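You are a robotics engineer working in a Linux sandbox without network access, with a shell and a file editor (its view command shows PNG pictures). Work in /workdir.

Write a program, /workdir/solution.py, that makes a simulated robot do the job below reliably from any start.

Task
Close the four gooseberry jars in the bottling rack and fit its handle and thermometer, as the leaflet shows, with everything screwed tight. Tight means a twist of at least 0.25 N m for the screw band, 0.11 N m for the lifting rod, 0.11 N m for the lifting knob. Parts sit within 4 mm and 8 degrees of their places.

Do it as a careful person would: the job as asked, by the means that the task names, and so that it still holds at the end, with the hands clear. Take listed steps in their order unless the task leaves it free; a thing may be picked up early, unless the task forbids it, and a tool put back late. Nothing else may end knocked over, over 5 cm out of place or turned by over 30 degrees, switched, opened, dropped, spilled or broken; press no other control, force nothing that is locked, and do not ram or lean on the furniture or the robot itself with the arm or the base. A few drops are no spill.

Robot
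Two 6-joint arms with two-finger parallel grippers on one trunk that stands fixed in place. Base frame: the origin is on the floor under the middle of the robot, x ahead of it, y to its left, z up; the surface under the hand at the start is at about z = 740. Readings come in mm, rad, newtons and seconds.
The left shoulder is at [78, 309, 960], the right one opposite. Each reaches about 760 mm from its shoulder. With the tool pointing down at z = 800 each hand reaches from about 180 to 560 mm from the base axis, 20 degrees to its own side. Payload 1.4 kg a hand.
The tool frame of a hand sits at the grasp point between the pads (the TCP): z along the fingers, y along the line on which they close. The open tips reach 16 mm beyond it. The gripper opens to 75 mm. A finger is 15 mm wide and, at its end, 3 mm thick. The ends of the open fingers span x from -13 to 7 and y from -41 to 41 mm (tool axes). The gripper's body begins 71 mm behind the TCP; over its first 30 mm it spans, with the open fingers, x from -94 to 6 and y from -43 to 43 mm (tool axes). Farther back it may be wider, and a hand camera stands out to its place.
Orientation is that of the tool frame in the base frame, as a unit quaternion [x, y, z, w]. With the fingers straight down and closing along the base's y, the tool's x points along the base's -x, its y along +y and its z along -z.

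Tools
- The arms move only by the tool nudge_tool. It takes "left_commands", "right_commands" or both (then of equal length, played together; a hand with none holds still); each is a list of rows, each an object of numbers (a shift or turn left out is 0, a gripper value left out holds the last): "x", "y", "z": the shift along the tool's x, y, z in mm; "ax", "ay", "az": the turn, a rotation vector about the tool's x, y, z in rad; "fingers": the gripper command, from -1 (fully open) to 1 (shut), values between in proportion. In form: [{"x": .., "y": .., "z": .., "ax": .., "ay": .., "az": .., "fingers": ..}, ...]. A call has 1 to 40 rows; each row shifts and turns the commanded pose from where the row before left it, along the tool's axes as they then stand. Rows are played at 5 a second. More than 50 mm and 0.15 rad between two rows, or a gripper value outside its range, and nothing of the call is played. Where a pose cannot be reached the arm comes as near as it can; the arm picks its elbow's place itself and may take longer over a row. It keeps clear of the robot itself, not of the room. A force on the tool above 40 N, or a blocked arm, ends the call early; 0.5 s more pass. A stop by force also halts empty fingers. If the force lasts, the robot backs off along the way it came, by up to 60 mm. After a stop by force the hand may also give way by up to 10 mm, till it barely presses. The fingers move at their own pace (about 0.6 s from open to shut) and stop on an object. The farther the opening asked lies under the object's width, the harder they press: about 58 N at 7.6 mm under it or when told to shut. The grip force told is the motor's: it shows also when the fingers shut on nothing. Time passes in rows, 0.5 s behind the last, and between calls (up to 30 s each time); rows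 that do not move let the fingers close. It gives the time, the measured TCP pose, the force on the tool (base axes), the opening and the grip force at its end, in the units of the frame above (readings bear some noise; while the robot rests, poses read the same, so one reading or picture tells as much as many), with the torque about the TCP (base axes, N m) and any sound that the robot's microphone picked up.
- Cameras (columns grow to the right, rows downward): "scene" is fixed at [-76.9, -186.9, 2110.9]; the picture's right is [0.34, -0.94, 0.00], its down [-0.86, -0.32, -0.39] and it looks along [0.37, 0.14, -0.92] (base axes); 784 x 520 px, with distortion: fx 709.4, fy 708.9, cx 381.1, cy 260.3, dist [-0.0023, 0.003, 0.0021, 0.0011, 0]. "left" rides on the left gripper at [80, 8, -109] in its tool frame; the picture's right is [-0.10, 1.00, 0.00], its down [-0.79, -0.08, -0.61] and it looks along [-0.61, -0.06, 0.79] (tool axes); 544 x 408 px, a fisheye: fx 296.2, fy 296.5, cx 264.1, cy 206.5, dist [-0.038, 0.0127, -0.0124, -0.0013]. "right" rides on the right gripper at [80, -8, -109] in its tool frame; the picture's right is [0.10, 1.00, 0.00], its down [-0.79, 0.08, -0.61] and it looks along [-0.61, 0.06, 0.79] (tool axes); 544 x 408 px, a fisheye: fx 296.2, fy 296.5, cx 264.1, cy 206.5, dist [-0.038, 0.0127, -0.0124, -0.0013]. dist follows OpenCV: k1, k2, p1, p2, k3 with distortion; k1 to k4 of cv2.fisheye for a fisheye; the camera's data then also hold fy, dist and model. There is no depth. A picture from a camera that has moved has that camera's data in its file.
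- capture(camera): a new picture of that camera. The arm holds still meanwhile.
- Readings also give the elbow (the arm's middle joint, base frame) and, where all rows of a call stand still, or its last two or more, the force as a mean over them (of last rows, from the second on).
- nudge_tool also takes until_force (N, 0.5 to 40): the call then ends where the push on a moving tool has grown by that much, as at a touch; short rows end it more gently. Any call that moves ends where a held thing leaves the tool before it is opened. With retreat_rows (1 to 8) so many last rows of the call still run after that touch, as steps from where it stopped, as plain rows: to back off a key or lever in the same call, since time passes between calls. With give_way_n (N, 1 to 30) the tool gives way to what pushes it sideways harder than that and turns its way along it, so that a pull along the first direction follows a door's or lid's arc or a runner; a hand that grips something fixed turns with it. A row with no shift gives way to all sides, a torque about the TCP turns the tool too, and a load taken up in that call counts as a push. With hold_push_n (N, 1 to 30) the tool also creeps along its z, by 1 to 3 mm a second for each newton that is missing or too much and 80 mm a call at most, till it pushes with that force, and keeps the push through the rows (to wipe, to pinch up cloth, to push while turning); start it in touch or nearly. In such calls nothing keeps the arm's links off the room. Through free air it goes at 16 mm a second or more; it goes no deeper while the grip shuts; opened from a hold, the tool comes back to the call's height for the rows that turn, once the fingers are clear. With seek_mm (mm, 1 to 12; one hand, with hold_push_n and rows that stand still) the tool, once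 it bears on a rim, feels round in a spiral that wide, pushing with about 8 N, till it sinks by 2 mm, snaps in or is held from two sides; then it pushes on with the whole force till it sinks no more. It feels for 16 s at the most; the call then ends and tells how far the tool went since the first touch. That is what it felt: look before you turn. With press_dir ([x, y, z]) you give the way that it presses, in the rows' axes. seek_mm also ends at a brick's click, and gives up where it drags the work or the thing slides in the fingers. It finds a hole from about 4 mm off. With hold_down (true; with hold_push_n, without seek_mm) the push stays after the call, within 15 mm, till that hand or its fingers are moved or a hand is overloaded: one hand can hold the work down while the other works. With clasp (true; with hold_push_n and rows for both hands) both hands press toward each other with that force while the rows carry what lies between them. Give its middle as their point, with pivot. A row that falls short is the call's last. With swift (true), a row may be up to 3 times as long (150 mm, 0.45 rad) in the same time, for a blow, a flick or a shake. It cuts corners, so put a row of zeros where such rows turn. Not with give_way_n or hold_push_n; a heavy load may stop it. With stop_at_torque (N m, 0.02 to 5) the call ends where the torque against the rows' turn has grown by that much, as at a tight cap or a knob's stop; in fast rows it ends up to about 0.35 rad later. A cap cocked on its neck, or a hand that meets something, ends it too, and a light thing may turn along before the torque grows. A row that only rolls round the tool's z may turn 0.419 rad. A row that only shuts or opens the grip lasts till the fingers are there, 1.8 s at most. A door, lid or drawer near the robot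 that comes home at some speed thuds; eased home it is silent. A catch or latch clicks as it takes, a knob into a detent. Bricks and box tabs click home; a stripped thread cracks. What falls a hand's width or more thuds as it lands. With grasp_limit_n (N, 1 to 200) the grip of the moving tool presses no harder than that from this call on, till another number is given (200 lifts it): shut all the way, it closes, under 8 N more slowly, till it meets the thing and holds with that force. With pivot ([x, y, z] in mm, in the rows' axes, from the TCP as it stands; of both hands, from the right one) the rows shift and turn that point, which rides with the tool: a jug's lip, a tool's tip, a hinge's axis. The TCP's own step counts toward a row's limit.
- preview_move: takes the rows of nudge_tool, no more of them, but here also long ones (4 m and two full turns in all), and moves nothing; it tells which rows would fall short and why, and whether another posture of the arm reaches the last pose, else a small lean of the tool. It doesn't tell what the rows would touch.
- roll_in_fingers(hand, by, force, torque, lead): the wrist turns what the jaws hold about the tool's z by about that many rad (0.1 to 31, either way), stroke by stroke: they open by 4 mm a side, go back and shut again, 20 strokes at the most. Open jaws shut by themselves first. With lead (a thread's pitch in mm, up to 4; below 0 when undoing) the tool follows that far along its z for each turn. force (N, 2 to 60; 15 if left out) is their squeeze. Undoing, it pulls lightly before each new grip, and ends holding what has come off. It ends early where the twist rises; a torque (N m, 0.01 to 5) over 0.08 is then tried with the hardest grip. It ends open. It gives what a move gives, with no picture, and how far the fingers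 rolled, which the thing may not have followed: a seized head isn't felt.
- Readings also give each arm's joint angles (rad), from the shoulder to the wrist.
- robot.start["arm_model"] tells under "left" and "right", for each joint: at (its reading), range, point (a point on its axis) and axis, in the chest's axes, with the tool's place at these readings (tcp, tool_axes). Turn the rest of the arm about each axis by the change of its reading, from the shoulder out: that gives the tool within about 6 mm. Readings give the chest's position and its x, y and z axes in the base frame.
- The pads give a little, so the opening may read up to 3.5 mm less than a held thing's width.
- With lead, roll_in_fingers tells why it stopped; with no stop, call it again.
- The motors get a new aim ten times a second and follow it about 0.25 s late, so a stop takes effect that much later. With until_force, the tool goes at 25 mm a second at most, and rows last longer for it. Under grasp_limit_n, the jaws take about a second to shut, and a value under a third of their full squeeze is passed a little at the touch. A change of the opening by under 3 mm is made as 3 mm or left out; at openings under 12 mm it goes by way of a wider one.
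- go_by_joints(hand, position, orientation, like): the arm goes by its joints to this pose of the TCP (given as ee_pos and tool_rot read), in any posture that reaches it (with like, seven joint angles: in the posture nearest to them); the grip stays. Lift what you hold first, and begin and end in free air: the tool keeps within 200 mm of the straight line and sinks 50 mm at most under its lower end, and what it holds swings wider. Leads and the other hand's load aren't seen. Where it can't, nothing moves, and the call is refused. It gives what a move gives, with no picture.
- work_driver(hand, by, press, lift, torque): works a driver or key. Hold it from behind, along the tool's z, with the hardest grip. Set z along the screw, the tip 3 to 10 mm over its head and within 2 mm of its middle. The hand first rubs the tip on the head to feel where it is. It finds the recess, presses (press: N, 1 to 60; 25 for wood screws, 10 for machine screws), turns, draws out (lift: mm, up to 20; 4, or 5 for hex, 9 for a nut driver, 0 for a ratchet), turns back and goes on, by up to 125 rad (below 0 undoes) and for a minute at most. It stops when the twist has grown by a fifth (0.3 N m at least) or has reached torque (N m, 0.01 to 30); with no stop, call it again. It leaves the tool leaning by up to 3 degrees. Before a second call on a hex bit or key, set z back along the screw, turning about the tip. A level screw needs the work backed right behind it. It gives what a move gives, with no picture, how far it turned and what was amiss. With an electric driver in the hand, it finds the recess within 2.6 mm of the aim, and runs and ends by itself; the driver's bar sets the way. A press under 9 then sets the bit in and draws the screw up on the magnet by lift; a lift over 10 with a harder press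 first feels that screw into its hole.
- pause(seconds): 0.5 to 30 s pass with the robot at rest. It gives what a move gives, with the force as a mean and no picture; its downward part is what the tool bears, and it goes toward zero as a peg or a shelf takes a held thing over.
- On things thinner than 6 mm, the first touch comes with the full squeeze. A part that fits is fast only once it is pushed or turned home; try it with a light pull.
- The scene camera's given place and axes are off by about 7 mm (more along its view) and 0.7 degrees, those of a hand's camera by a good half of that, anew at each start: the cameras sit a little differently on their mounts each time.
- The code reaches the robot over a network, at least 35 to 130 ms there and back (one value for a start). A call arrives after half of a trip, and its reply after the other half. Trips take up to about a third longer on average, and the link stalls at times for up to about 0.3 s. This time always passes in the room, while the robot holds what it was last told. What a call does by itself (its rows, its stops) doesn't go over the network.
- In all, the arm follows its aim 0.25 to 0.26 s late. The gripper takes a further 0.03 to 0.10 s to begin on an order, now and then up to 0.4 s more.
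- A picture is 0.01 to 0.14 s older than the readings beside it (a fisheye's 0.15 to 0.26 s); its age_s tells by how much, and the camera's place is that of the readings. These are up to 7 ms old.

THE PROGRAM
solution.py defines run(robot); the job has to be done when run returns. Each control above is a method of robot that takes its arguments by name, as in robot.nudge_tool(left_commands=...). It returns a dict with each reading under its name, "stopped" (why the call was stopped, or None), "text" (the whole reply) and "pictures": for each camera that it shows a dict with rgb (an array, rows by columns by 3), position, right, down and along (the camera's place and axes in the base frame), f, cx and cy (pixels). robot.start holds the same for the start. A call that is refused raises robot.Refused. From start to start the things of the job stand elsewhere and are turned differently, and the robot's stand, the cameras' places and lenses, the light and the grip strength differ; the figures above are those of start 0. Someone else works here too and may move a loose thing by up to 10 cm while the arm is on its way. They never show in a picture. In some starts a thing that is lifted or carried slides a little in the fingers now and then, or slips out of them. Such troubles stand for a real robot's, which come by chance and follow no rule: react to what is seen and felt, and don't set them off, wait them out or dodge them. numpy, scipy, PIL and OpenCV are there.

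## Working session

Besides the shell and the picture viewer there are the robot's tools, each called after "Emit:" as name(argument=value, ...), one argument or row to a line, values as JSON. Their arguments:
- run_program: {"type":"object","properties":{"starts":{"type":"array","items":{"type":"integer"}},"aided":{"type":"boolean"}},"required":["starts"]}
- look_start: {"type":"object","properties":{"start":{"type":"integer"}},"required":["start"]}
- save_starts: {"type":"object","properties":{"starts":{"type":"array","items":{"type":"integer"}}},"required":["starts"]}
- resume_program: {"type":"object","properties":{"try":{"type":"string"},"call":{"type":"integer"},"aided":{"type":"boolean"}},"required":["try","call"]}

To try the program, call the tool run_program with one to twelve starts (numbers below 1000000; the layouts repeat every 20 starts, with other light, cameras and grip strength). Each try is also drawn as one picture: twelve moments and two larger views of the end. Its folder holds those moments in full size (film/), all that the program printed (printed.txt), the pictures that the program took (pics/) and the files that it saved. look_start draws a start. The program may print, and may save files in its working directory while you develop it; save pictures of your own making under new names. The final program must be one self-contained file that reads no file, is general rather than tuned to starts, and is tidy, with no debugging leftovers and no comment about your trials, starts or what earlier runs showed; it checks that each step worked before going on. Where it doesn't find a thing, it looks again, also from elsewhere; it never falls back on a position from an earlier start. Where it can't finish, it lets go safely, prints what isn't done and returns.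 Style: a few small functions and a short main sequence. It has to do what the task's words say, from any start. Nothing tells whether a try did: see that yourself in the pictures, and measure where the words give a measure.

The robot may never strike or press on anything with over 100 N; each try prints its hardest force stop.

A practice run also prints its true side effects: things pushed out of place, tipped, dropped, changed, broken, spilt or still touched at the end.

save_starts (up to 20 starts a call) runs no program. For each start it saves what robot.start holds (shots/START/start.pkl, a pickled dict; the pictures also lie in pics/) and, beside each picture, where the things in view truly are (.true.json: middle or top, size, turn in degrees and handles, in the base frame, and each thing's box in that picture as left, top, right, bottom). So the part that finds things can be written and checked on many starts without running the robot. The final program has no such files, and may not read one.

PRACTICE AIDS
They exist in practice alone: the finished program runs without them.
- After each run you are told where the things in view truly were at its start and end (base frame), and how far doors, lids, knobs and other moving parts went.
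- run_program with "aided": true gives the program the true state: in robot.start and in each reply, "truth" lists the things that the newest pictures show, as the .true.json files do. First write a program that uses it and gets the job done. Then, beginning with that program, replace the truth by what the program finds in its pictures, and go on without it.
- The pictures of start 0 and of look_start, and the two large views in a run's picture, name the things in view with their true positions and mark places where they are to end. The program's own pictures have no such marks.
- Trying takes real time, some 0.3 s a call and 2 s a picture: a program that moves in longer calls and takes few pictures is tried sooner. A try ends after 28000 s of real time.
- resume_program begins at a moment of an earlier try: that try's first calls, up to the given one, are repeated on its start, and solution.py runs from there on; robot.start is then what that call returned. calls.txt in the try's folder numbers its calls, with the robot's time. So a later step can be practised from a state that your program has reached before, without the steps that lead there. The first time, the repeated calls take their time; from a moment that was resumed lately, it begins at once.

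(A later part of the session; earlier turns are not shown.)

```bash
cd /workdir && for d in runs/067_start*; do echo "## $d"; grep -E "TOUCH|WIGGLE|FELT|>>>|strokes|FAIL|!" $d/trace.txt | sed -E 's/^ *[0-9]+ +[0-9]+ +//; s/TOUCH /T/; s/WIGGLE.*to \[([^]]*)\].*/W[\1]/' | awk '/^strokes/{n=0;s=0;for(i=2;i<=NF;i++){split($i,a,":");s+=a[1];n++};print "strokes n="n" sum="s" last "$(NF-1)" "$NF;next}{print}' | tr '\n' ' ' | sed 's/FELT/\n   FELT/g' | cut -c1-260; echo; done
```

```text
## runs/067_start105
T8.6 T11.6 T8.0 W[ 1.6 -3.1  9.3] T8.1 W[ 3.6 -1.9  8.6] T2.1 
   FELT rod 1.7 pitch 36 strokes n=14 sum=2168 last 8S:0.2/-0.08 0S:0.1/-0.17 T9.3 T8.2 T1.3 
   FELT knob 1.3 pitch 41 T6.1 T5.5 T6.0 T6.5 T4.4 W[ 0.7 -0.6  2. ] 
   FELT knob 2.0 pitch 41 T5.7 T5.4 T3.4 W[1.  1.6 3.9] T5.8 T4.3 W[-0.3 -0.9  1.6] 
   FELT knob 1.6 pitch 41 strokes n=19 sum=2176 last 0S:0.1/-0.10 0S:-0.0/-0.16 >>> All done. 

## runs/067_start107
T6.5 T0.0 
   FELT rod -0.0 pitch 15 strokes n=19 sum=2191 last 15S:-0.6/-0.15 0S:-0.5/-0.19 T5.9 T1.3 
   FELT knob 1.3 pitch 20 T6.0 T5.8 T5.6 T5.8 T4.9 T5.8 T5.9 T4.4 
   FELT knob 1.4 pitch 21 T5.7 T4.8 T9.6 T6.5 W[ 2.3 -1.5  6.7] T4.7 
   FELT knob 2.1 pitch 21 strokes n=21 sum=2180 last 52S:-0.7/-0.05 0S:-0.3/-0.12 >>> All done. 

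## runs/067_start64
T7.5 T7.7 T7.6 T1.4 
   FELT rod 0.9 pitch 1 strokes n=14 sum=2176 last 8S:-0.0/-0.19 8S:-0.5/-0.10 T5.3 T-0.2 
   FELT knob -0.2 pitch 4 T5.3 T-0.1 
   FELT knob 0.1 pitch 4 T5.0 T0.6 
   FELT knob 0.4 pitch 4 strokes n=14 sum=2175 last 15S:0.2/-0.10 0S:-0.2/-0.16 >>> All done. 

## runs/067_start66
T7.5 T1.7 
   FELT rod 1.6 pitch 10 strokes n=16 sum=2160 last 60S:-0.7/-0.08 0S:-0.2/-0.12 T7.6 T6.2 W[2.  0.5 4.6] T6.2 W[ 2.2 -1.4  4.6] T6.0 W[ 4.2 -0.8  5.1] T9.0 T5.3 
   FELT knob 5.0 pitch 59 T8.1 T8.3 T8.1 T5.2 W[ 4.5 -1.9  4.9] T9.0 T5.3 W[ 4.  -0.2  5. ] 
   FELT knob 5.0 pitch 59 T8.3 T9.1 T9.1 T7.8 
   FELT knob 4.8 pitch 59 strokes n=18 sum=2182 last 22S:-0.7/-0.09 0S:-0.1/-0.11 >>> All done. 

## runs/067_start69
T7.4 T1.0 
   FELT rod 1.0 pitch 10 strokes n=16 sum=2175 last 75S:-0.3/-0.11 0S:-0.1/-0.18 T5.0 T3.3 
   FELT knob 0.3 pitch 15 T5.1 T3.6 
   FELT knob 0.4 pitch 15 T4.8 T3.1 W[0.6 0.8 0.7] 
   FELT knob 0.7 pitch 16 strokes n=19 sum=2198 last 22S:-0.7/-0.01 0S:-0.0/-0.16 >>> All done. 

## runs/067_start70
T0.6 T6.0 T0.1 
   FELT rod 0.1 pitch 14 strokes n=14 sum=2154 last 90S:-0.5/-0.03 0S:0.4/-0.18 T5.4 T4.2 T2.0 
   FELT knob 1.3 pitch 40 T5.1 T4.7 T4.2 T5.5 T4.6 T5.7 T5.4 T5.6 T5.3 T5.2 T2.1 
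   FELT knob 1.5 pitch 40 T5.1 T4.7 T3.4 W[0.2 1.  2.1] T5.2 T3.0 W[ 0.9 -0.1  1.9] T5.1 T5.2 T4.5 T5.3 T5.4 T3.7 W[ 0.6 -0.4  1.2] 
   FELT knob 1.2 pitch 40 strokes n=17 sum=2160 last 30S:0.3/-0.13 0S:-0.8/-0.19 >>> All done. 

## runs/067_start71
>>> Trying again: the rod has slipped. >>> Trying again: the left hand has met something on its way down. inspect FAIL rod [351.7 220.7 865.5] [0.0, array([353.6, 218.6, 763.7]), 0]  >>> Trying again: the rod is not where it was. T-6.6 T7.3 T7.5 T7.1 T-6.4 T6.
   FELT rod 1.2 pitch 69 strokes n=19 sum=2192 last 8S:0.1/-0.17 8S:-0.7/-0.17 T4.6 T2.7 
   FELT knob -0.4 pitch 60 T5.5 T4.9 T4.3 W[0.8 0.2 3.8] T5.9 T1.1 
   FELT knob 1.0 pitch 60 T5.9 T5.8 T5.1 T5.6 T3.7 W[ 0.8 -0.2  1.4] 
   FELT knob 1.4 pitch 60 strokes n=21 sum=2166 last 38S:-0.3/-0.09 0S:-0.2/-0.20 >>> All done. 

## runs/067_start72
T7.3 T7.0 T7.3 T7.4 T7.0 T7.2 T7.1 T7.0 T7.0 T7.2 T7.2 T7.2 T0.8 
   FELT rod 0.4 pitch 29 strokes n=14 sum=2162 last 98S:-0.8/-0.06 0S:-0.0/-0.11 T7.0 T5.6 W[ 1.2 -0.5  3.2] 
   FELT knob 3.2 pitch 60 T3.2 T1.7 W[ 0.9 -0.5 -0.8] 
   FELT knob -0.8 pitch 60 T2.5 T-1.9 
   FELT knob -2.2 pitch 60 strokes n=16 sum=2168 last 68S:-0.4/-0.05 0S:0.2/-0.16 >>> All done. 

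## runs/067_start75
T8.6 T1.8 
   FELT rod 1.6 pitch 20 strokes n=19 sum=2199 last 15S:-0.2/-0.09 8S:-0.2/-0.12 T6.2 T1.9 
   FELT knob 1.8 pitch 55 T5.4 T1.0 
   FELT knob 0.5 pitch 55 T5.7 T4.2 W[ 0.8 -0.5  1.9] 
   FELT knob 1.9 pitch 55 strokes n=21 sum=2166 last 38S:-0.4/0.00 0S:0.0/-0.16 >>> All done. 

## runs/067_start78
T7.6 T0.9 
   FELT rod 1.0 pitch 19 strokes n=19 sum=2176 last 0S:-0.3/-0.18 0S:-0.0/-0.11 T6.7 T5.6 T5.0 W[1.  0.  2.3] 
   FELT knob 2.3 pitch 24 T6.3 T6.3 T5.0 W[-0.3 -0.4  2.6] 
   FELT knob 2.6 pitch 25 T5.9 T6.5 T5.1 W[1.3 0.  2.3] 
   FELT knob 2.3 pitch 25 strokes n=21 sum=2158 last 22S:-0.3/-0.13 8S:-0.1/-0.14 >>> All done. 
```

```bash
cd /workdir && cp -r src /tmp/src_067 && sed -n '/== rod/,/FELT/p' runs/067_start71/trace.txt | grep -v press | cut -c1-200 | head -60
```

```text
  66   133 == rod cpu 94
  71   172 inspect rod l [448.  268.  752.2] lean 0.0 yaw 0 moved [-1.1 -0.5  0.6] score 0.35 elbow 1.43 1.46 
  71   172   leg l hold 0 cost 1.5 to [516.6 -71.7 767. ]
  73   175   refine [ 0.  -0.1 -0.5][ 0. -0.  0.] score 0.15 share 0.57 
  73   175   refine [-0.8 -0.1 -0.3][0. 0. 0.] score 0.18 share 0.51 
  77   180   at l pitch 35 [-0.4  0.5  0.1][ 0.  -0.   0.3] F [ 0.   0.3 -0.3]
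  79   181   load w 19.0 pad [ 0.9  0.2 11.7] [0.5 0.2 0.6][-0. -0.  0.] share 0.65 
  81   183 >>> Trying again: the rod has slipped.
  84   187   load w 6.5 pad [ 0.8  0.2 11.7] [-0.1  0.   0.1][-0.1 -0.3  0. ] share 0.46 
  87   191 >>> Trying again: the left hand has met something on its way down.
  90   196   load w 6.5 pad [ 0.9  0.3 11.9] [0.1 0.1 0.2][ 0.  -0.1 -0. ] share 0.43 
  96   203   PUT DOWN rod [351.7 220.7 865.5] lean 3
 101   215 inspect FAIL rod [351.7 220.7 865.5] [0.0, array([353.6, 218.6, 763.7]), 0] 
 101   215 >>> Trying again: the rod is not where it was.
 134   253 STOCK lid(310,190,0) rod(410,210,77)
 138   267 inspect rod l [302.7 243.8 738.9] lean 79.2 yaw -15 moved [-2.4  0.7  8.6] score 0.21 elbow 2.11 1.28 
 138   267   leg l hold 0 cost 2.5 to [516.6 -71.7 767. ]
 140   269   refine [-0.2 -0.5  0.2][ 0.3  0.6 -0.3] score 0.12 share 0.44 
 140   269   refine [-0.2 -0.1  0.1][ 0.  0. -0.] score 0.12 share 0.43 
 147   276   at l pitch 60 [ 1.  -0.5  2.4][ 0.1 -0.1 -0.1] F [ 0.5 -1.4  3.9]
 149   277   load w 18.8 pad [ 1.1  0.2 12.5] [0.1 0.2 0.1][ 0.   4.3 -0. ] share 0.44 
 153   286   load w 18.8 pad [ 0.8  0.2 12.2] [-0.3 -0.1 -0.4][-0.   0.4  0.1] share 0.51 
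 153   286   rack [ 0.9 -0.3 -0.1][-0.   0.   0.2] share 0.90 count 52
 153   286   aim [517.7 -71.9 766.9] [ 1.1 -0.2 -0.1] share 0.93
 165   298   TOUCH -6.6
 172   306   TOUCH 7.3
 179   313   TOUCH 7.5
 186   320   TOUCH 7.1
 198   332   TOUCH -6.4
 202   335   load w 18.8 pad [ 2.5  0.1 12.8] [ 1.8 -0.1  0.7][-0.   4.2  0.1] share 0.65 
 202   335   rack [1.4 0.3 0.1][-0.   0.   0.2] share 1.00 count 24
 202   335   aim [518.3 -71.3 767.2] [1.6 0.4 0.2] share 1.00
 209   343   TOUCH 6.9
 219   354   TOUCH 1.1
 220   355   FELT rod 1.2 pitch 69
```

```bash
cd /workdir && cat src/c_hand.py src/c_view.py src/d_rack.py
```

```text
# ---------------------------------------------------------------- the hand's shape

# Slices of a finger: z, the x of its slanted edge, its thickness. Its straight edge is at x = 6.
FINGER = np.array([[15.5, -4.2, 2.6], [8, -11.5, 4], [0, -19, 5.4], [-11, -29, 7.4], [-20, -37.5, 11.3], [-30, -47, 15.5],
                   [-40, -60, 19.7], [-52, -92, 23], [-66, -94, 24]])


def finger_slices(width, side):
    """Corners of each slice of one finger, in the tool's frame."""
    return np.array([[[x, side * (width / 2 + y), z] for x in (6, back) for y in (0, thick)] for z, back, thick in FINGER])


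def block(xs, ys, zs):
    return np.array(list(itertools.product(xs, ys, zs)), float)


def hand_shape(width):
    """Points over the fingers, the gripper's body, the camera and the wrist, in the tool's frame."""
    fingers = np.concatenate([finger_slices(width, side) for side in (-1, 1)]).reshape(-1, 2, 2, 3)
    between = [fingers[:, 0] + share * (fingers[:, 1] - fingers[:, 0]) for share in np.linspace(0, 1, 5)]
    camera = block(*[(-15, 0, 15)] * 3) @ turn([0, -0.66, 0]).T + [80, 0, -109]
    return np.vstack([np.reshape(between, (-1, 3)), block(range(-94, 7, 20), range(-50, 51, 20), [-64]),
                      camera + [0, 8, 0], camera - [0, 8, 0], block([22, 40, 58], [-16, 0, 16], [-108]),
                      block([6], range(-42, 43, 21), [-80, -100]),
                      block([-90, -44, 0], [-42, 0, 42], [-90, -120, -160, -200, -240])])


def hand_points(poses, shape):
    return shape @ np.swapaxes(poses[..., :3, :3], -1, -2) + poses[..., None, :3, 3]


def hide(view, points, margin):
    """Take the hull of some points out of the view's free pixels."""
    hull = cv2.convexHull(np.int32(np.round(view.pixels(points))))
    cv2.fillConvexPoly(view.free, hull, 0)
    cv2.polylines(view.free, [hull], True, 0, 2 * margin)


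def hide_hand(view, width):
    for side in (-1, 1):
        slices = carry(view.tool, finger_slices(width, side))
        for index in range(len(slices) - 1):
            hide(view, slices[index:index + 2].reshape(-1, 3), 3 + index // 2)
    for y in range(-50, 50, 20):
        hide(view, carry(view.tool, block([-94, 6], [y, y + 20], [-63, -80, -100, -130])), 6)


def finger_outline(eye):
    """The open fingers' silhouette."""
    corners = np.array([[6, 16, -31.6], [6, 7.4, -11], [6, 2.6, 15.5], [6, 0, 15.5], [-4.2, 0, 15.6], [-46, 0, -30]])
    sides = [(0, 1, 0, 10), (0, 1, 0, 14), (0, 0, 1, 3), (0, -1, 0, 4), (0, -1, 0, 24)]
    edges = [segment(*(corners[i:i + 2] + [0, OPEN / 2, 0]) * mirror, np.multiply(side[:3], mirror), BRIGHT, side[3])
             for mirror in ([1, 1, 1], [1, -1, 1]) for i, side in enumerate(sides)]
    return sum(edges[1:], edges[0])


def seat_camera(chain, views):
    """Work out how the camera sits on the hand from where the fingers show in all its views."""
    view = copy.copy(views[0])
    view.rgb, view.pose, view.free = np.median([v.rgb for v in views], 0), chain.mount, np.ones_like(view.free)
    edges, shifts = finger_outline(None), block(*[range(-16, 17, 2)] * 3)
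    moved, normals = view.pixels(edges.points + shifts[:, None]), edges.drawn(view, np.eye(4))[1]
    steps = step_sizes(view.colours(moved + 2 * normals) - view.colours(moved - 2 * normals), edges.change)
    start = frame(shifts[np.tanh(steps / 40).mean(1).argmax()])
    fit = fit_pose([view], start, finger_outline, [4, 4, 4, 0.3, 0.3, 0.3], (6, 4, 3, 2, 2), pivot=view.eye)
    if fit.share < 0.5:
        raise Trouble("a camera does not see its fingers")
    chain.seat = inverse(fit.pose) @ chain.mount


# ---------------------------------------------------------------- pictures

BRIGHT = np.array([1, 1, 1.0]) / 3
WARM = np.array([1, 0, -1.0]) / 2


def camera_pose(picture):
    return frame(picture["position"], squared(np.transpose([picture[k] for k in ("right", "down", "along")])))


class View:
    """A hand camera's picture with its lens, its pose and the pixels that the hand leaves free."""

    def __init__(self, picture, chain, angles):
        self.chain, self.angles, self.dist = chain, angles, picture["dist"]
        self.focal = np.array([picture["f"], picture["fy"]])
        self.centre = np.array([picture["cx"], picture["cy"]])
        self.rgb = cv2.GaussianBlur(np.float32(picture["rgb"]), (0, 0), 0.6)
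        rows, columns = np.indices(self.rgb.shape[:2])
        self.free = np.uint8(np.hypot(columns - self.centre[0], rows - self.centre[1]) < 0.98 * self.focal[0])
        self.place()

    def place(self):
        """Take the pose from the arm's errors as they are known now."""
        self.tool = self.chain.true_tool(self.angles)
        self.pose = self.tool @ self.chain.true_mount()

    @property
    def eye(self):
        return self.pose[:3, 3]

    def grain(self):
        return grain(self.rgb, 1) * self.free[..., None]

    def green(self):
        return cv2.GaussianBlur(np.float32(greenness(self, np.indices(self.free.shape)[::-1].transpose(1, 2, 0))), (0, 0), 1.5) * self.free

    def bend(self, angle):
        """The fisheye's factor on an angle."""
        return np.polyval([*self.dist[::-1], 1], angle * angle)

    def pixels(self, points):
        local = (np.asarray(points, float) - self.eye) @ self.pose[:3, :3]
        off = np.hypot(local[..., 0], local[..., 1]) + 1e-9
        angle = np.minimum(np.arctan2(off, local[..., 2]), 1.3)
        return local[..., :2] * (angle * self.bend(angle) / off)[..., None] * self.focal + self.centre

    def rays(self, pixels):
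        flat = (np.asarray(pixels, float) - self.centre) / self.focal
        angle = seen = np.linalg.norm(flat, axis=-1, keepdims=True)
        for _ in range(8):
            angle = np.minimum(seen / self.bend(angle), 1.3)
        return np.concatenate([unit(flat) * np.sin(angle), np.cos(angle)], -1) @ self.pose[:3, :3].T

    def ground(self, pixels, height):
        rays = self.rays(pixels)
        return self.eye + rays * (height - self.eye[2]) / rays[..., 2:]

    def shows(self, pixels):
        return sample(self.free, pixels, cv2.INTER_NEAREST) > 0

    def colours(self, pixels):
        return sample(self.rgb, pixels)


def sample(image, pixels, method=cv2.INTER_LINEAR):
    pixels = np.float32(pixels)
    flat = pixels.reshape(-1, 2)
    grid = np.resize(flat, (len(flat) // 1024 + 1, 1024, 2))
    values = cv2.remap(image, grid, None, method).reshape(-1, *image.shape[2:])
    return values[:len(flat)].reshape(pixels.shape[:-1] + image.shape[2:])


class Edges:
    """Points on a thing's visible edges, in its own frame.

    Each has the edge's direction, a direction that leads across it, and the change of colour that way
    (zeros where any change will do)."""

    def __init__(self, points, along, across, change):
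        self.points = np.reshape(points, (-1, 3)).astype(float)
        self.along, self.across, self.change = (np.broadcast_to(a, self.points.shape) for a in (along, across, change))

    def fields(self):
        return self.points, self.along, self.across, self.change

    def __getitem__(self, chosen):
        return Edges(*(a[chosen] for a in self.fields()))

    def __add__(self, other):
        return Edges(*(np.vstack(pair) for pair in zip(self.fields(), other.fields())))

    def moved(self, by):
        return Edges(self.points + by, *self.fields()[1:])

    def drawn(self, view, pose):
        """Pixels and unit normals in a view."""
        pixels, along, across = view.pixels(carry(pose, [self.points, self.points + 0.3 * self.along,
                                                         self.points + 0.3 * self.across]))
        normals = unit((along - pixels)[:, ::-1] * [1, -1])
        return pixels, normals * np.where(((across - pixels) * normals).sum(1) < 0, -1, 1)[:, None]


def segment(start, end, across, change, count):
    shares = (np.arange(count)[:, None] + 0.5) / count
    return Edges(start + shares * (end - start), unit(end - start), across, change)


def step_sizes(steps, change):
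    """How much of the expected change there is in some steps of colour."""
    return np.where(change.any(-1), np.einsum("...i,...i", steps, change), np.sqrt(np.einsum("...i,...i", steps, steps) / 3))


def steps_across(view, pixels, normals, change, reach):
    """For each edge point, the size of the colour step at half-pixel offsets along its normal."""
    offsets = np.arange(-reach - 1, reach + 1.01, 0.5)
    line = pixels[:, None] + offsets[:, None] * normals[:, None]
    sideways = (normals[:, ::-1] * [1, -1])[:, None]
    profile = sum(view.colours(line + k * sideways) for k in (-1, 0, 1)) / 3
    sizes = step_sizes(profile[:, 2:] - profile[:, :-2], change[:, None])
    return offsets[1:-1], sizes * view.shows(line[:, 1:-1])


def find_edges(view, pose, edges, reach):
    """The edges that the view can show, where it has them, their normals and their strength."""
    pixels, normals = edges.drawn(view, pose)
    shown = view.shows(pixels)
    edges, pixels, normals = edges[shown], pixels[shown], normals[shown]
    offsets, sizes = steps_across(view, pixels, normals, edges.change, reach)
    left, middle, right = sizes[:, :-2], sizes[:, 1:-1], sizes[:, 2:]
    peaks = middle * ((middle >= left) & (middle >= right))
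    best = np.argmax(np.sqrt(np.maximum(peaks, 0)) * np.exp(-0.5 * (offsets[1:-1] / reach) ** 2), 1)
    a, b, c, strength = (v[np.arange(len(best)), best] for v in (left, middle, right, peaks))
    offset = offsets[best + 1] + 0.5 * np.clip(0.5 * (a - c) / np.minimum(a - 2 * b + c, -1e-6), -1, 1)
    return edges, pixels + offset[:, None] * normals, normals, np.clip((strength - 1.5) / 4, 0, 1)


class Fit:
    """A pose fitted to edges, with the share of them that it meets and its information matrix."""

    def __init__(self, pose, share, count, information):
        self.pose, self.share, self.count, self.information = pose, share, count, information


def fit_pose(views, pose, outline, spread, reaches=(6, 4, 3, 2, 2), pivot=(0, 0, 0)):
    """Move a pose till the outline lies on the views' edges; spread is its prior about the pivot (mm and degrees, base axes)."""
    prior = pose = pose @ frame(pivot)
    stiffness = 1 / (np.r_[spread[:3], np.radians(spread[3:])] + 1e-6) ** 2
    probes = np.diag([0.1, 0.1, 0.1, 0.002, 0.002, 0.002])
    back = inverse(frame(pivot))
    for reach in reaches:
        found = [(v, *find_edges(v, pose @ back, outline(carry(inverse(pose @ back), v.eye)), reach)) for v in views]
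        trust = np.concatenate([f[4] for f in found])

        def misses(at):
            return np.concatenate([((v.pixels(carry(at @ back, e.points)) - px) * n).sum(1) for v, e, px, n, _ in found])

        miss = misses(pose)
        slope = np.array([(misses(nudged(pose, p)) - miss) / p.sum() for p in probes])
        for _ in range(3):
            weights = trust / (1 + (miss / (0.25 * reach + 0.1)) ** 2) ** 2
            information = (slope * weights) @ slope.T
            step = np.linalg.solve(information + np.diag(stiffness), stiffness * gap(pose, prior) - slope @ (weights * miss))
            pose = nudged(pose, step)
            miss = misses(pose)
    met = trust * (np.abs(miss) < 0.8)
    return Fit(pose @ back, met.sum() / max(len(met), 1), met.sum(), information)


# ---------------------------------------------------------------- the rack

POCKETS = 47.25 * np.array([[1, -1, 0], [1, 1, 0], [-1, -1, 0], [-1, 1, 0]])
SLEEVE = np.array([75.4, 0, 0])
PLATE, RIM = 6.3, 27.9


def circle(centre, radius, change, count=32):
    out = compass(count)
    return Edges(centre + radius * out, np.cross(UP, out), out, change)


def hexagon(centre, apothem, change, count=6):
    out = np.repeat(compass(6, 30), count, 0)
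    along = np.cross(UP, out)
    spots = np.tile(np.linspace(-0.42, 0.42, count), 6)[:, None] * apothem
    return Edges(centre + apothem * out + spots * along, along, out, change)


def facing(edges, eye):
    return (unit(eye - edges.points) * edges.across).sum(1)


def rack_outline(eye, filled=()):
    """The pockets' rims and the plate's far sides, less what the pockets, the sleeve and jars in them hide.

    With jars in, the feet of the near sides make up for what is hidden."""
    out = np.repeat(compass(4), 20, 0)
    along = np.cross(UP, out)
    plate = Edges(out * [89.75, 87.75, 0] + np.tile(np.linspace(-62, 62, 20), 4)[:, None] * along + PLATE * UP, along, out, WARM)
    edges = plate[facing(plate, eye) < 0]
    if filled:
        edges += plate[facing(plate, eye) > 0].moved(-PLATE * UP)
    for index, pocket in enumerate(POCKETS):
        outer, inner = hexagon(pocket + RIM * UP, 30.15, -BRIGHT), hexagon(pocket + RIM * UP, 26.95, BRIGHT)
        edges += outer[facing(outer, eye) > 0.15]
        foot = hexagon(pocket + PLATE * UP, 30.15, BRIGHT)
        edges += foot[facing(foot, eye) > 0.15] if index in filled else inner[facing(inner, eye) < -0.15]
    sight = unit(eye - edges.points)
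    heights = np.arange(9, 100, 3.0)
    passing = edges.points[:, None] + sight[:, None] * ((heights - edges.points[:, 2:]) / sight[:, 2:])[..., None]
    blocked = (np.linalg.norm((passing - SLEEVE)[..., :2], axis=2) < 12) & (heights < 52)
    for index, pocket in enumerate(POCKETS):
        inside = ((passing - pocket) @ compass(6, 30).T).max(2)
        blocked |= (inside < (30 if filled else 32)) & (heights < RIM) | (inside < 28) & (index in filled)
    return edges[~(blocked & (heights > edges.points[:, 2:] + 1.5)).any(1)]


def blueness(rgb):
    return (rgb[..., 2] - rgb[..., 0]) / (rgb[..., 2] + rgb[..., 0] + 20)


def table_grid(step, height, near=(450, 0), half=(300, 650)):
    x, y = np.meshgrid(*(np.arange(c - h, c + h + 1e-6, step) for c, h in zip(near[:2], half)), indexing="ij")
    return np.stack([x, y, np.full(x.shape, float(height))], -1)


def disc_mean(image, radius):
    kernel = np.float32(np.hypot(*np.ogrid[-int(radius):int(radius) + 1, -int(radius):int(radius) + 1]) <= radius)
    return cv2.filter2D(np.float32(image), -1, kernel / kernel.sum())


def rack_guess(view):
    """The place on the table that is bluest against its surroundings, and how plainly."""
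    grid = table_grid(4, TABLE + 14, (460, 0), (220, 400))
    pixels = view.pixels(grid)
    blue = blueness(view.colours(pixels))
    blue = np.minimum(np.where(view.shows(pixels), blue, np.median(blue[view.shows(pixels)])), 0.2)
    inner = disc_mean(blue, 22)
    score = inner - (disc_mean(blue, 34) * 34 ** 2 - disc_mean(blue, 27) * 27 ** 2) / (34 ** 2 - 27 ** 2)
    score += disc_mean(blue > 0.1, 22) / 4
    return score.max(), frame([*grid.reshape(-1, 3)[score.argmax(), :2], TABLE])


def edge_score(view, pose, edges, shifts, reach):
    """How well the edges are met when their picture is shifted by each of some pixel offsets."""
    pixels, normals = edges.drawn(view, pose)
    moved = pixels + shifts[:, None]
    steps = step_sizes(view.colours(moved + reach * normals) - view.colours(moved - reach * normals), edges.change)
    return (np.tanh(steps / 15) * view.shows(moved)).mean(1)


def spot_rack(view, guess, doubt, yaws=(0,), scales=(1,), outline=rack_outline):
    """The rack's pose as one view has it; the guess may be off by doubt pixels."""
    loose = [30, 30, 30, 6, 6, 6]
    shifts = table_grid(2, 0, (0, 0), (doubt, doubt))[..., :2].reshape(-1, 2)
    trials = []
    for yaw in yaws:
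        for scale in scales:
            pose = frame(view.eye + scale * (guess[:3, 3] - view.eye), spin(yaw) @ guess[:3, :3])
            scores = edge_score(view, pose, outline(carry(inverse(pose), view.eye)), shifts, 1.5)
            ray = view.rays(view.pixels(pose[:3, 3]) + shifts[scores.argmax()])
            swing = turn(np.cross(unit(pose[:3, 3] - view.eye), ray))
            trials.append((scores.max(), frame(view.eye + swing @ (pose[:3, 3] - view.eye), swing @ pose[:3, :3])))
    trials.sort(key=lambda trial: -trial[0])
    fits = [fit_pose([view], pose, outline, loose, (6, 5, 4, 3, 2, 2)) for _, pose in trials[:3]]
    return max(fits, key=lambda fit: fit.count)


# ---------------------------------------------------------------- calibration

class Sighting:
    """The rack's pose in a hand camera's frame, with the joint angles at the time."""

    def __init__(self, view, fit):
        self.angles, self.local = view.angles, inverse(view.pose) @ fit.pose
        noise = np.linalg.inv(fit.information * 4 + 1e-6 * np.eye(6)) + np.diag(np.r_[[0.3] * 3, np.radians([0.07] * 3)] ** 2)
        self.whiten = np.linalg.cholesky(np.linalg.inv(noise)).T


def calibrate(sightings, rack):
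    """Set the chains' errors so that all sightings (a list for each chain) show one level rack; returns its pose."""
    def unpack(x):
        return frame([x[0], x[1], TABLE], spin(x[2])), ERROR_MEAN + ERROR_SPREAD * x[3:].reshape(len(sightings), -1)

    def misses(x):
        rack, errors = unpack(x)
        result = [x[3:]]
        for (chain, seen), error in zip(sightings.items(), errors):
            racks = chain.true_tool(np.array([s.angles for s in seen]), error) @ chain.true_mount(error) @ [s.local for s in seen]
            steps = np.c_[racks[:, :3, 3] - rack[:3, 3], Rotation.from_matrix(racks[:, :3, :3] @ rack[:3, :3].T).as_rotvec()]
            steps = apply(np.array([s.whiten for s in seen]), steps)
            result.append((steps / (1 + (steps ** 2).sum(1, keepdims=True) / 15) ** 0.3).ravel())
        return np.concatenate(result)

    guess = np.r_[rack[:2, 3], heading(rack), np.ravel([(chain.errors - ERROR_MEAN) / ERROR_SPREAD for chain in sightings])]
    rack, errors = unpack(least_squares(misses, guess, ftol=1e-4, max_nfev=20).x)
    for chain, error in zip(sightings, errors):
        chain.errors = error
    return rack


def aimed(arm, target, axes, distance, above=-16.0):
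    """The tool pose with these axes whose camera sees a point at that distance, so many degrees off its middle."""
    mount = arm.chain.true_mount()
    sight = mount[:3, :3] @ [0, np.sin(np.radians(above)), np.cos(np.radians(above))]
    return frame(target - apply(axes, mount[:3, 3] + distance * sight), axes)


def bearing(arm, place):
    return np.degrees(np.arctan2(*(place[:2] - arm.chain.points[0, :2])[::-1]))


def rack_stations(arm, rack, floor):
    """Reachable poses over the floor height that see the rack from many sides, the most unlike ones first."""
    poses = []
    for tip, roll, sway, distance in itertools.product(range(-30, 41, 10), range(-100, 101, 20), (-20, 0, 20), range(220, 421, 40)):
        axes = spin(bearing(arm, rack[:3, 3])) @ turn(np.radians([sway, -tip, 0])) @ pointing(roll)
        poses.append(aimed(arm, rack[:3, 3] + 15 * UP, axes, distance, -20))
    poses = np.array(poses)
    angles, room = arm.chain.readings_for(poses)
    sight = rack[:3, 3] - (poses @ arm.chain.mount)[:, :3, 3]
    good = (room > 0.15) & (hand_points(poses, hand_shape(OPEN))[..., 2].min(1) > floor) & (unit(sight)[:, 2] < -0.7) & (poses[:, 0, 3] < 560)
    poses, angles, cost = poses[good], angles[good], np.linalg.norm(sight[good], axis=1) / 150
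    chosen = [np.argmin(cost + np.abs(angles[:, 5]) + np.abs(angles[:, 4] - np.pi / 2))]
    while len(chosen) < min(12, len(poses)):
        apart = np.linalg.norm((angles[:, None] - angles[chosen]) * [2, 1.5, 1.5, 1.5, 1.5, 0.7], axis=2).min(1)
        chosen.append(np.argmax(apart - 0.5 * cost))
    return poses[chosen]


def sight_rack(view, guess, *search):
    """A list with the view's sighting of the rack, if it has a good one."""
    fit = spot_rack(view, guess, *search)
    return [Sighting(view, fit)] if fit.share > 0.6 and fit.count > 60 else []


def first_sighting(views):
    """Find the rack in the views that show most of it."""
    for (_, guess), view in sorted(((rack_guess(view), view) for view in views), key=lambda pair: -pair[0][0]):
        for seen in sight_rack(view, guess, 30, range(-40, 41, 5), (0.96, 1.04)):
            return seen, view.pose @ seen.local
    raise Trouble("the rack is not to be seen")


def learn_arm(arm, views, sightings):
    """Work out the arm's errors from its views and from looks at the rack in many postures; returns the rack's pose."""
    seat_camera(arm.chain, views)
    for view in views:
        view.place()
    first, rack = first_sighting(views)
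    seen = sightings[arm.chain] = [first]
    rack = calibrate(sightings, rack)
    for pose in rack_stations(arm, rack, TABLE + 185):
        if len(seen) < 9 and arm.chain.readings_for(pose)[1] > 0.03 and arm.swing(pose, rest=2):
            views.append(arm.look())
            seen += sight_rack(views[-1], rack, 16 if len(seen) > 2 else 36, (0,) if len(seen) > 2 else (-4, 0, 4))
            rack = calibrate(sightings, rack)
    if len(seen) < 5:
        raise Trouble(f"the {arm.side} camera does not find the rack")
    for view in views:
        view.place()
        if not any(view.angles is s.angles for s in seen) and view.shows(view.pixels(carry(rack, POCKETS))).all():
            seen += sight_rack(view, rack, 8)
    return calibrate(sightings, rack)
```

```bash
cd /workdir && cat src/f_find.py
```

```text
# ---------------------------------------------------------------- finding the parts

def doubled(directions):
    x, y = np.moveaxis(directions, -1, 0)
    return np.stack([x * x - y * y, 2 * x * y], -1)


def grain(colours, sharpness=0):
    """The direction of the edges in a picture as a doubled angle, up to 1 in size."""
    slopes = np.stack([cv2.Sobel(np.log(colours + 20), -1, 1 - k, k) / 8 for k in (0, 1)], 3)
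    angles = doubled(slopes).sum(2)
    size = np.linalg.norm(angles, axis=2) + 1e-9
    return angles * ((size / maximum_filter(size, 3)) ** sharpness / (size + 0.0015))[..., None]


def hues(view, pixels):
    """How much redder and how much bluer than the view's wood some pixels are."""
    wood = view.pixels(table_grid(20, TABLE, view.eye * [0, 1, 0] + [480, 0, 0], (150, 200)))
    ratios = [np.log(view.colours(p) + 12) @ np.float32([[1, 0], [-1, -1], [0, 1]]) for p in (pixels, wood[view.shows(wood)])]
    return np.moveaxis(ratios[0] - np.median(ratios[1], 0), -1, 0) if len(ratios[1]) else np.zeros((2, *pixels.shape[:-1]))


def roundness(view, pixels):
    return grain(view.colours(pixels))


def greenness(view, pixels):
    red, blue = hues(view, pixels)
    return (np.clip((-red - 0.45 * blue - 0.08) / 0.15, 0, 1) * (red > -0.24))[..., None]


def redness(view, pixels):
    return np.clip(hues(view, pixels)[0] - 0.4, 0, 0.5)[..., None]


def red_lines(view, pixels):
    red = np.float32(hues(view, pixels)[0])
    return np.clip(red - np.maximum(cv2.blur(red, (15, 15)), 0) - 0.1, 0, 0.25)[..., None] * 4


def greyness(view, pixels):
    return np.clip(hues(view, pixels)[1], 0, 0.3)[..., None]


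def steepness(view, pixels):
    colours = cv2.GaussianBlur(np.log(view.colours(pixels) + 20), (0, 0), 2.2)
    return np.sqrt(sum(cv2.Sobel(colours, -1, 1 - k, k) ** 2 for k in (0, 1)).sum(2, keepdims=True))


def mosaic(views, cue, height):
    """A grid over the table at a height, and what the views together show of a cue there."""
    grid = table_grid(2, TABLE + height, (500, 0), (300, 680))
    total, weight = 0, 0.3
    for view in views:
        pixels = view.pixels(grid)
        trust = cv2.erode(np.float32(view.shows(pixels)), None, iterations=5 if cue is steepness else 1)
        trust = trust * (300 / np.linalg.norm(grid - view.eye, axis=2)) ** 3
        total, weight = total + trust[..., None] * cue(view, pixels), weight + trust
    return grid, total / weight[..., None]


def places(views, cue, height, inner, outer):
    """Places at a height where the views agree on a cue between two radii, the plainest first."""
    grid, shown = mosaic(views, cue, height)
    around = table_grid(2, 0, (0, 0), (outer, outer))[..., 1::-1]
    radius = np.linalg.norm(around, axis=2, keepdims=True)
    kernel = (radius >= inner) * (radius <= outer) / (radius + 4)
    kernel = kernel / kernel.sum() * (doubled(unit(around)) if cue is roundness else 1)
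    score = sum(cv2.filter2D(shown[..., k], -1, kernel[..., k]) for k in range(shown.shape[2]))
    peaks = (score == maximum_filter(score, outer + 1)) & (score > 0.01)
    return sorted(zip(score[peaks], grid[peaks]), key=lambda peak: -peak[0])[:60]


def bars(views):
    """Places and directions of grey bars on the table, such as a lying rod makes, the plainest first."""
    (grid, edges), grey = mosaic(views, roundness, 16), mosaic(views, greyness, 16)[1][..., 0]
    around, ways, scores = table_grid(2, 0, (0, 0), (50, 50)), compass(36)[:18], []
    for way, aside in zip(ways, np.cross(UP, ways)):
        strips = [(np.abs(around @ way) < 50) * (np.abs(around @ aside - offset) < 6) for offset in (0, -19, 19)]
        shown = grey + edges @ doubled(aside[1::-1]) / 10
        middle, *flanks = (cv2.filter2D(shown, -1, strip / strip.sum()) for strip in strips)
        scores.append(middle - np.maximum(*flanks))
    score = np.max(scores, 0) * (np.abs(grid[..., 1]) < 620)
    peaks = (score == maximum_filter(score, 31)) & (score > 0.04)
    order = np.argsort(-score[peaks])[:5]
    return zip(score[peaks][order], grid[peaks][order], ways[np.argmax(scores, 0)[peaks][order]])


def find_leaflet(views):
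    """The leaflet, by the edge at which its white sheet stands on the table."""
    grid, white = mosaic(views, greyness, 0)
    around, trials = table_grid(2, 0, (0, 0), (110, 230)), []
    for yaw in range(-24, 25, 2):
        behind, along, _ = np.moveaxis(around @ spin(yaw), -1, 0)
        kernel = np.sign(behind) * (np.abs(behind) < 16) * (np.abs(along) < 210)
        score = cv2.filter2D(white[..., 0], -1, kernel / np.abs(kernel).sum()) * (grid[..., 0] > 500)
        trials.append((score.max(), frame(grid.reshape(-1, 3)[score.argmax()], spin(yaw))))
    return Leaflet(LEAFLET, best_of(trials)[1])


def plain_spots(views):
    """Places in front of the robot round which no edge of a board or of anything else shows."""
    grid, shown = mosaic(views, steepness, 5)
    edges = cv2.dilate(np.float32(shown), cv2.getStructuringElement(cv2.MORPH_ELLIPSE, (35, 35)))[::10, ::10]
    spots = grid[::10, ::10]
    near = (np.abs(spots[..., 0] - 420) < 150) & (np.abs(spots[..., 1]) < 480)
    return spots[near & (edges < np.percentile(edges[near], 25))]


def tint_at(views, place):
    """How much redder and bluer a place is than what lies around it."""
    rings = [place + np.vstack([r * compass(24) for r in radii]) for radii in ((7, 13, 17, 19), (36, 46, 56))]
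    return np.mean([hues(v, v.pixels(rings[0])).mean(1) - np.median(hues(v, v.pixels(rings[1])), 1) for v in views], 0)


def nearest_views(views, place, count):
    around = place + 25 * compass(6)
    showing = [view for view in views if view.shows(view.pixels(around)).sum() > 4]
    return sorted(showing, key=lambda view: np.linalg.norm(view.eye - place))[:count]


def crowding(points, normals):
    """How many edge points lie along with each one; edges that fall together in a picture count once."""
    apart = points[:, None] - points
    return np.exp(-(apart * normals).sum(2) ** 2 / 4 - (apart ** 2).sum(2) / 25).sum(1)


def rim_of(pixels, count=40):
    """Evenly spaced pixels round the hull of some others."""
    corners = cv2.convexHull(np.float32(pixels))[:, 0]
    corners = np.vstack([corners, corners[:1]])
    lengths = np.r_[0, np.cumsum(np.linalg.norm(np.diff(corners, axis=0), axis=1))]
    return np.stack([np.interp(np.arange(count) / count * lengths[-1], lengths, side) for side in corners.T], 1)


CONTENTS = [np.vstack([(radius + grown) * compass(12) + (z + grown * end) * UP for radius, z, end in ((22, 4, -1), (22, 48, 1), (13, 61, 1))])
            for grown in (-4, 4)]


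def green_contrast(view, pose, moves):
    """How much greener a view is just inside the outline of a jar's contents than just outside, for some moves in pixels."""
    inside, outside = (sample(view.green, rim_of(view.pixels(carry(pose, points))) + moves[:, :, None]).mean(2) for points in CONTENTS)
    return inside - 0.7 * outside


def slide(views, kind, pose, shifts=np.zeros((1, 3)), every=1):
    """How well the views show a part at a pose, for each of some shifts; a view may be 2 mm out."""
    total = np.zeros(len(shifts))
    for view in views:
        edges = kind.outline(carry(inverse(pose), view.eye))[::every]
        middle = carry(pose, edges.points.mean(0))
        pitch = max(view.focal[0] / np.linalg.norm(middle - view.eye), 0.8)
        moves = (view.pixels(middle + shifts) - view.pixels(middle)) / pitch
        half = np.ceil(np.abs(moves).max(0)) + 2
        grid = pitch * table_grid(1, 0, (0, 0), half)[..., :2]
        pixels, normals = edges.drawn(view, pose)
        weights = np.minimum(2.8 / crowding(pixels / pitch, normals), every) / kind.size
        scores = np.tensordot(sample(view.grain, pixels + grid[:, :, None]), doubled(normals) * weights[:, None])
        scores -= 0.12 * view.shows(pixels) @ weights
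        if kind is JAR:
            scores += 0.25 * green_contrast(view, pose, grid)
        if kind is THERMOMETER:
            scores -= 0.2 * np.maximum(1 - 6 * redness(view, view.pixels(carry(pose, kind.middle * UP)) + grid)[..., 0], 0)
        total = total + sample(np.float32(maximum_filter(scores, 3)), (moves + half)[:, ::-1])
    return total / max(len(views), 1)


def likeness(views, kind, pose):
    return slide(views, kind, pose)[0]


def plainness(views, kind, pose):
    """How sure it is that the views show a part at a pose: its edges run the right way and lie in the right place."""
    share = fit_pose(views, pose, kind.outline, [0.3] * 6, (2,), kind.middle * UP).share
    return np.sqrt(max(likeness(views, kind, pose), 0) * share)


def attitudes(lean, lying=40):
    """Ways to stand or lie with this lean."""
    count = 1 if lean % 180 == 0 else lying if 45 < lean < 135 else 10
    return [spin(360 * i / count) @ turn([np.radians(lean), 0, 0]) for i in range(count)]


def resting(kind, axes, place, level):
    """The part's pose with its blob over a place and its lowest point on a level."""
    pose = frame(place - axes @ (kind.middle * UP), axes)
    return shifted(pose, (level - carry(pose, kind.hull)[:, 2].min()) * UP)


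SHIFTS = block(np.arange(-14, 15, 2), np.arange(-14, 15, 2), np.arange(-12, 17, 2))
SMALL_SHIFTS = block(*[range(-4, 5, 2)] * 3)
STANDING = [2, 2, 0.5, 0.01, 0.01, 0.01]


def levelled(views, kind, poses):
    """Where a part nearly stands on the table, a board or a puck: its poses, fitted anew as standing there."""
    standing = {}
    for pose, level in itertools.product(poses, (TABLE, BOARD, PUCK_TOP)[:3 if kind is RING else 2]):
        if abs(level - pose[2, 3]) < 9 and lean(pose) < 35:
            standing.setdefault(level, resting(kind, spin(heading(pose)), carry(pose, kind.middle * UP), level))
    return [fit_pose(views, pose, kind.outline, STANDING, (5, 4, 3, 2, 2)).pose for pose in standing.values()]


def best_shift(views, kind, pose, shifts):
    """The best score and pose of a part among some shifts of a pose."""
    scores = slide(views, kind, pose, shifts, 2)
    return scores.max(), shifted(pose, shifts[scores.argmax()])


def best_of(trials):
    return max(trials, key=lambda trial: trial[0])


def tipped(views, kind, pose):
    """A part's pose, tipped about its middle step by step while the views show it better."""
    best, middle = best_shift(views, kind, pose, SMALL_SHIFTS), frame(kind.length / 2 * UP)
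    for step in np.array([11, 11, 11, 5, 5]) * min(1, 70 / kind.length):
        tips = [best[1] @ middle @ frame(axes=turn(np.radians(step) * axis)) @ inverse(middle) for axis in compass(4)]
        best = best_of([best] + [best_shift(views, kind, tip, SMALL_SHIFTS) for tip in tips])
    return best[1]


def fitted(views, kind, pose):
    """A part's pose, fitted from a rough one."""
    if kind.slender and lean(pose) < 35:
        pose, tilt = shifted(frame(carry(pose, kind.middle * UP)), -kind.middle * UP), 0.01
    else:
        pose, tilt = tipped(views, kind, pose), 8
    return fit_pose(views, pose, kind.outline, [4, 4, 4, tilt, tilt, tilt], (5, 4, 3, 2), kind.middle * UP).pose


def best_match(views, kind, poses):
    """The best score and pose of a part near any of some poses; standing level is the likeliest."""
    ranked = [pose for _, pose in sorted((best_shift(views, kind, pose, SHIFTS) for pose in poses), key=lambda trial: -trial[0])]
    leans = [round(lean(pose)) for pose in ranked]
    best = [pose for index, pose in enumerate(ranked) if index < 3 or leans[index] not in leans[:index]]
    poses = [fitted(views, kind, pose) for pose in best]
    trials = [(plainness(views, kind, pose), pose) for pose in poses + levelled(views, kind, sorted(best + poses, key=lean))]
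    return max(trials, key=lambda trial: trial[0] * (1.22 if lean(trial[1]) < 0.1 else 1))


def starts(kind, place, level=TABLE + 8):
    """The ways in which a part may rest at a place."""
    return [resting(kind, axes, place, level) for lean in kind.leans for axes in attitudes(lean)]


class Thing:
    def __init__(self, kind, pose):
        self.kind, self.pose, self.doubts, self.troubles, self.misfit = kind, pose, 0, 0, False

    @property
    def place(self):
        return carry(self.pose, self.kind.middle * UP)

    @property
    def top(self):
        return carry(self.pose, self.kind.hull)[:, 2].max()

    def covers(self, points):
        """How far points are outside the part (below 0: inside)."""
        local = carry(inverse(self.pose), points)[..., None, :]
        radius, bottom, top = self.kind.bulk.T
        out, over = np.hypot(local[..., 0], local[..., 1]) - radius, np.abs(local[..., 2] - (bottom + top) / 2) - (top - bottom) / 2
        return (np.hypot(np.maximum(out, 0), np.maximum(over, 0)) + np.minimum(np.maximum(out, over), 0)).min(-1)

    def crowds(self, kind, place):
        """Whether it leaves no room for a part of a kind to stand at a place."""
        own = self.kind is STANDS.get(kind, [None])[0]
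        return not own and np.hypot(*(place - self.place)[:2]) < self.kind.radius + min(kind.radius - 4, 12)


class Leaflet(Thing):
    """A sheet that leans back from the table, with its stand behind it."""

    def covers(self, points):
        behind, along, up = np.moveaxis(carry(inverse(self.pose), points), -1, 0)
        return np.max([0.47 * up - 0.88 * behind, np.abs(along) - 210, up - 265], 0)

    def crowds(self, kind, place):
        return self.covers(place) < 8


LOW = (roundness, 24, 8, 28)
SEARCHES = {  # where to look, how many places to try, and the limits of the tint there
    RING: ((red_lines, 18, 8, 26), 7, (0.03, -0.2), (1, 1)),
    LID: (LOW, 6, (-1, -0.12), (-0.07, 1)),
    BAND: (LOW, 7, (-0.1, -1), (1, 0.08)),
    JAR: ((greenness, 35, 0, 24), 6, (-1, -1), (0.15, 0.03)),
    THERMOMETER: ((redness, 143, 0, 10), 2, (-9, -9), (9, 9)),
    ROD: ((roundness, 118, 3, 12), 6, (-9, -9), (9, 9)),
    KNOB: (LOW, 10, (-0.08, -0.4), (0.3, 0.12))}


STANDS = {RING: (PUCK, PUCK_TOP), THERMOMETER: (HOLDER, BOARD)}


def in_rack(rack, place):
    return np.abs(carry(inverse(rack), place)[:2]).max() < 88


def find_fallen(views, kind, untried):
    """Scores and guesses for a slender part that has fallen over: the rod makes a grey bar, and the thermometer has a red cap."""
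    if kind is ROD:
        guesses = [(strength, place, [frame(place + shift * axis, turn(np.cross(UP, axis) * np.pi / 2))
                                      for axis in (way, -way) for shift in (-85, -60, -35)]) for strength, place, way in bars(views)]
    else:
        guesses = [(strength, place, [frame(place, axes) @ frame(-kind.middle * UP) for axes in attitudes(lean)])
                   for height, lean in ((15, 90), (45, 75), (75, 60), (105, 42))
                   for strength, place in [cap for cap in places(views, redness, height, 0, 10) if untried(kind, cap[1])][:2]]
    for strength, place, poses in guesses:
        score, pose = best_match(nearest_views(views, place, 4), kind, poses)
        yield score + strength, Thing(kind, pose)


def find_in_rack(views, kind, rack, taken):
    """Scores and guesses for a part that has fallen on a jar or between the jars."""
    for place in carry(rack, block([-47, 0, 47], [-47, 0, 47], [0])):
        tops = [other.top - 6 for other in taken if np.hypot(*(other.place - place)[:2]) < 9 and other.kind is not STUD]
        for level in [max(tops)] if tops else [TABLE + 15, TABLE + 43]:
            near = nearest_views(views, [*place[:2], level] + 10 * UP, 5)
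            score, pose = best_match(near, kind, starts(kind, [*place[:2], level] + 0 * UP, level))
            thing = Thing(kind, pose)
            if score > 0.2 and all(np.linalg.norm(thing.place - other.place) > 25 for other in taken if other.kind is kind):
                yield score, thing


def find_things(views, rack, wanted, taken, ruled_out):
    """The wanted number of each kind, as far as the views show them away from places taken and from false finds.

    Parts of a kind that has gone missing are also looked for where they may have fallen."""
    maps, things = functools.cache(lambda cue: places(views, *cue)), []

    def untried(kind, place):
        return all(np.linalg.norm((place - other.place) * [1, 1, 0.25]) > 12 for other in ruled_out if other.kind is kind) and not any(
            other.crowds(kind, place) for other in taken if other.kind is LEAFLET)

    def vacant(kind, place):
        return untried(kind, place) and not in_rack(rack, place) and not any(other.crowds(kind, place) for other in things + taken)

    def lacking(kind):
        return sum(thing.kind is kind for thing in things) < wanted[kind]

    def accept(thing, test):
        if lacking(thing.kind) and test(thing.kind, thing.place):
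            things.append(thing)

    for kind, (cue, tries, low, high) in SEARCHES.items():
        trials = []
        for strength, place in maps(cue) if wanted[kind] else []:
            near = nearest_views(views, place, 8) if vacant(kind, place) else []
            if near and np.all((low < tint_at(near, place)) & (tint_at(near, place) < high)):
                score, pose = best_match(near[:5], kind, starts(kind, place))
                trials.append((score + strength / 2, Thing(kind, pose), vacant))
                if score > 0.36:
                    accept(*trials[-1][1:])
            if len(trials) == tries or not lacking(kind):
                break
        sure = sum(score > 0.37 for score, _, _ in trials) >= wanted[kind]
        if lacking(kind) and any(other.kind is kind for other in ruled_out) and (kind.slender or not sure):
            fallen = find_fallen(views, kind, untried) if kind.slender else find_in_rack(views, kind, rack, things + taken)
            trials += [(*trial, untried) for trial in fallen]
        for score, thing, test in sorted(trials, key=lambda trial: -trial[0]):
            if score > 0.1:
                accept(thing, test)
        taken = taken + [Thing(HOLDER, thing.pose) for thing in things if thing.kind is kind is THERMOMETER]
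    return things
```

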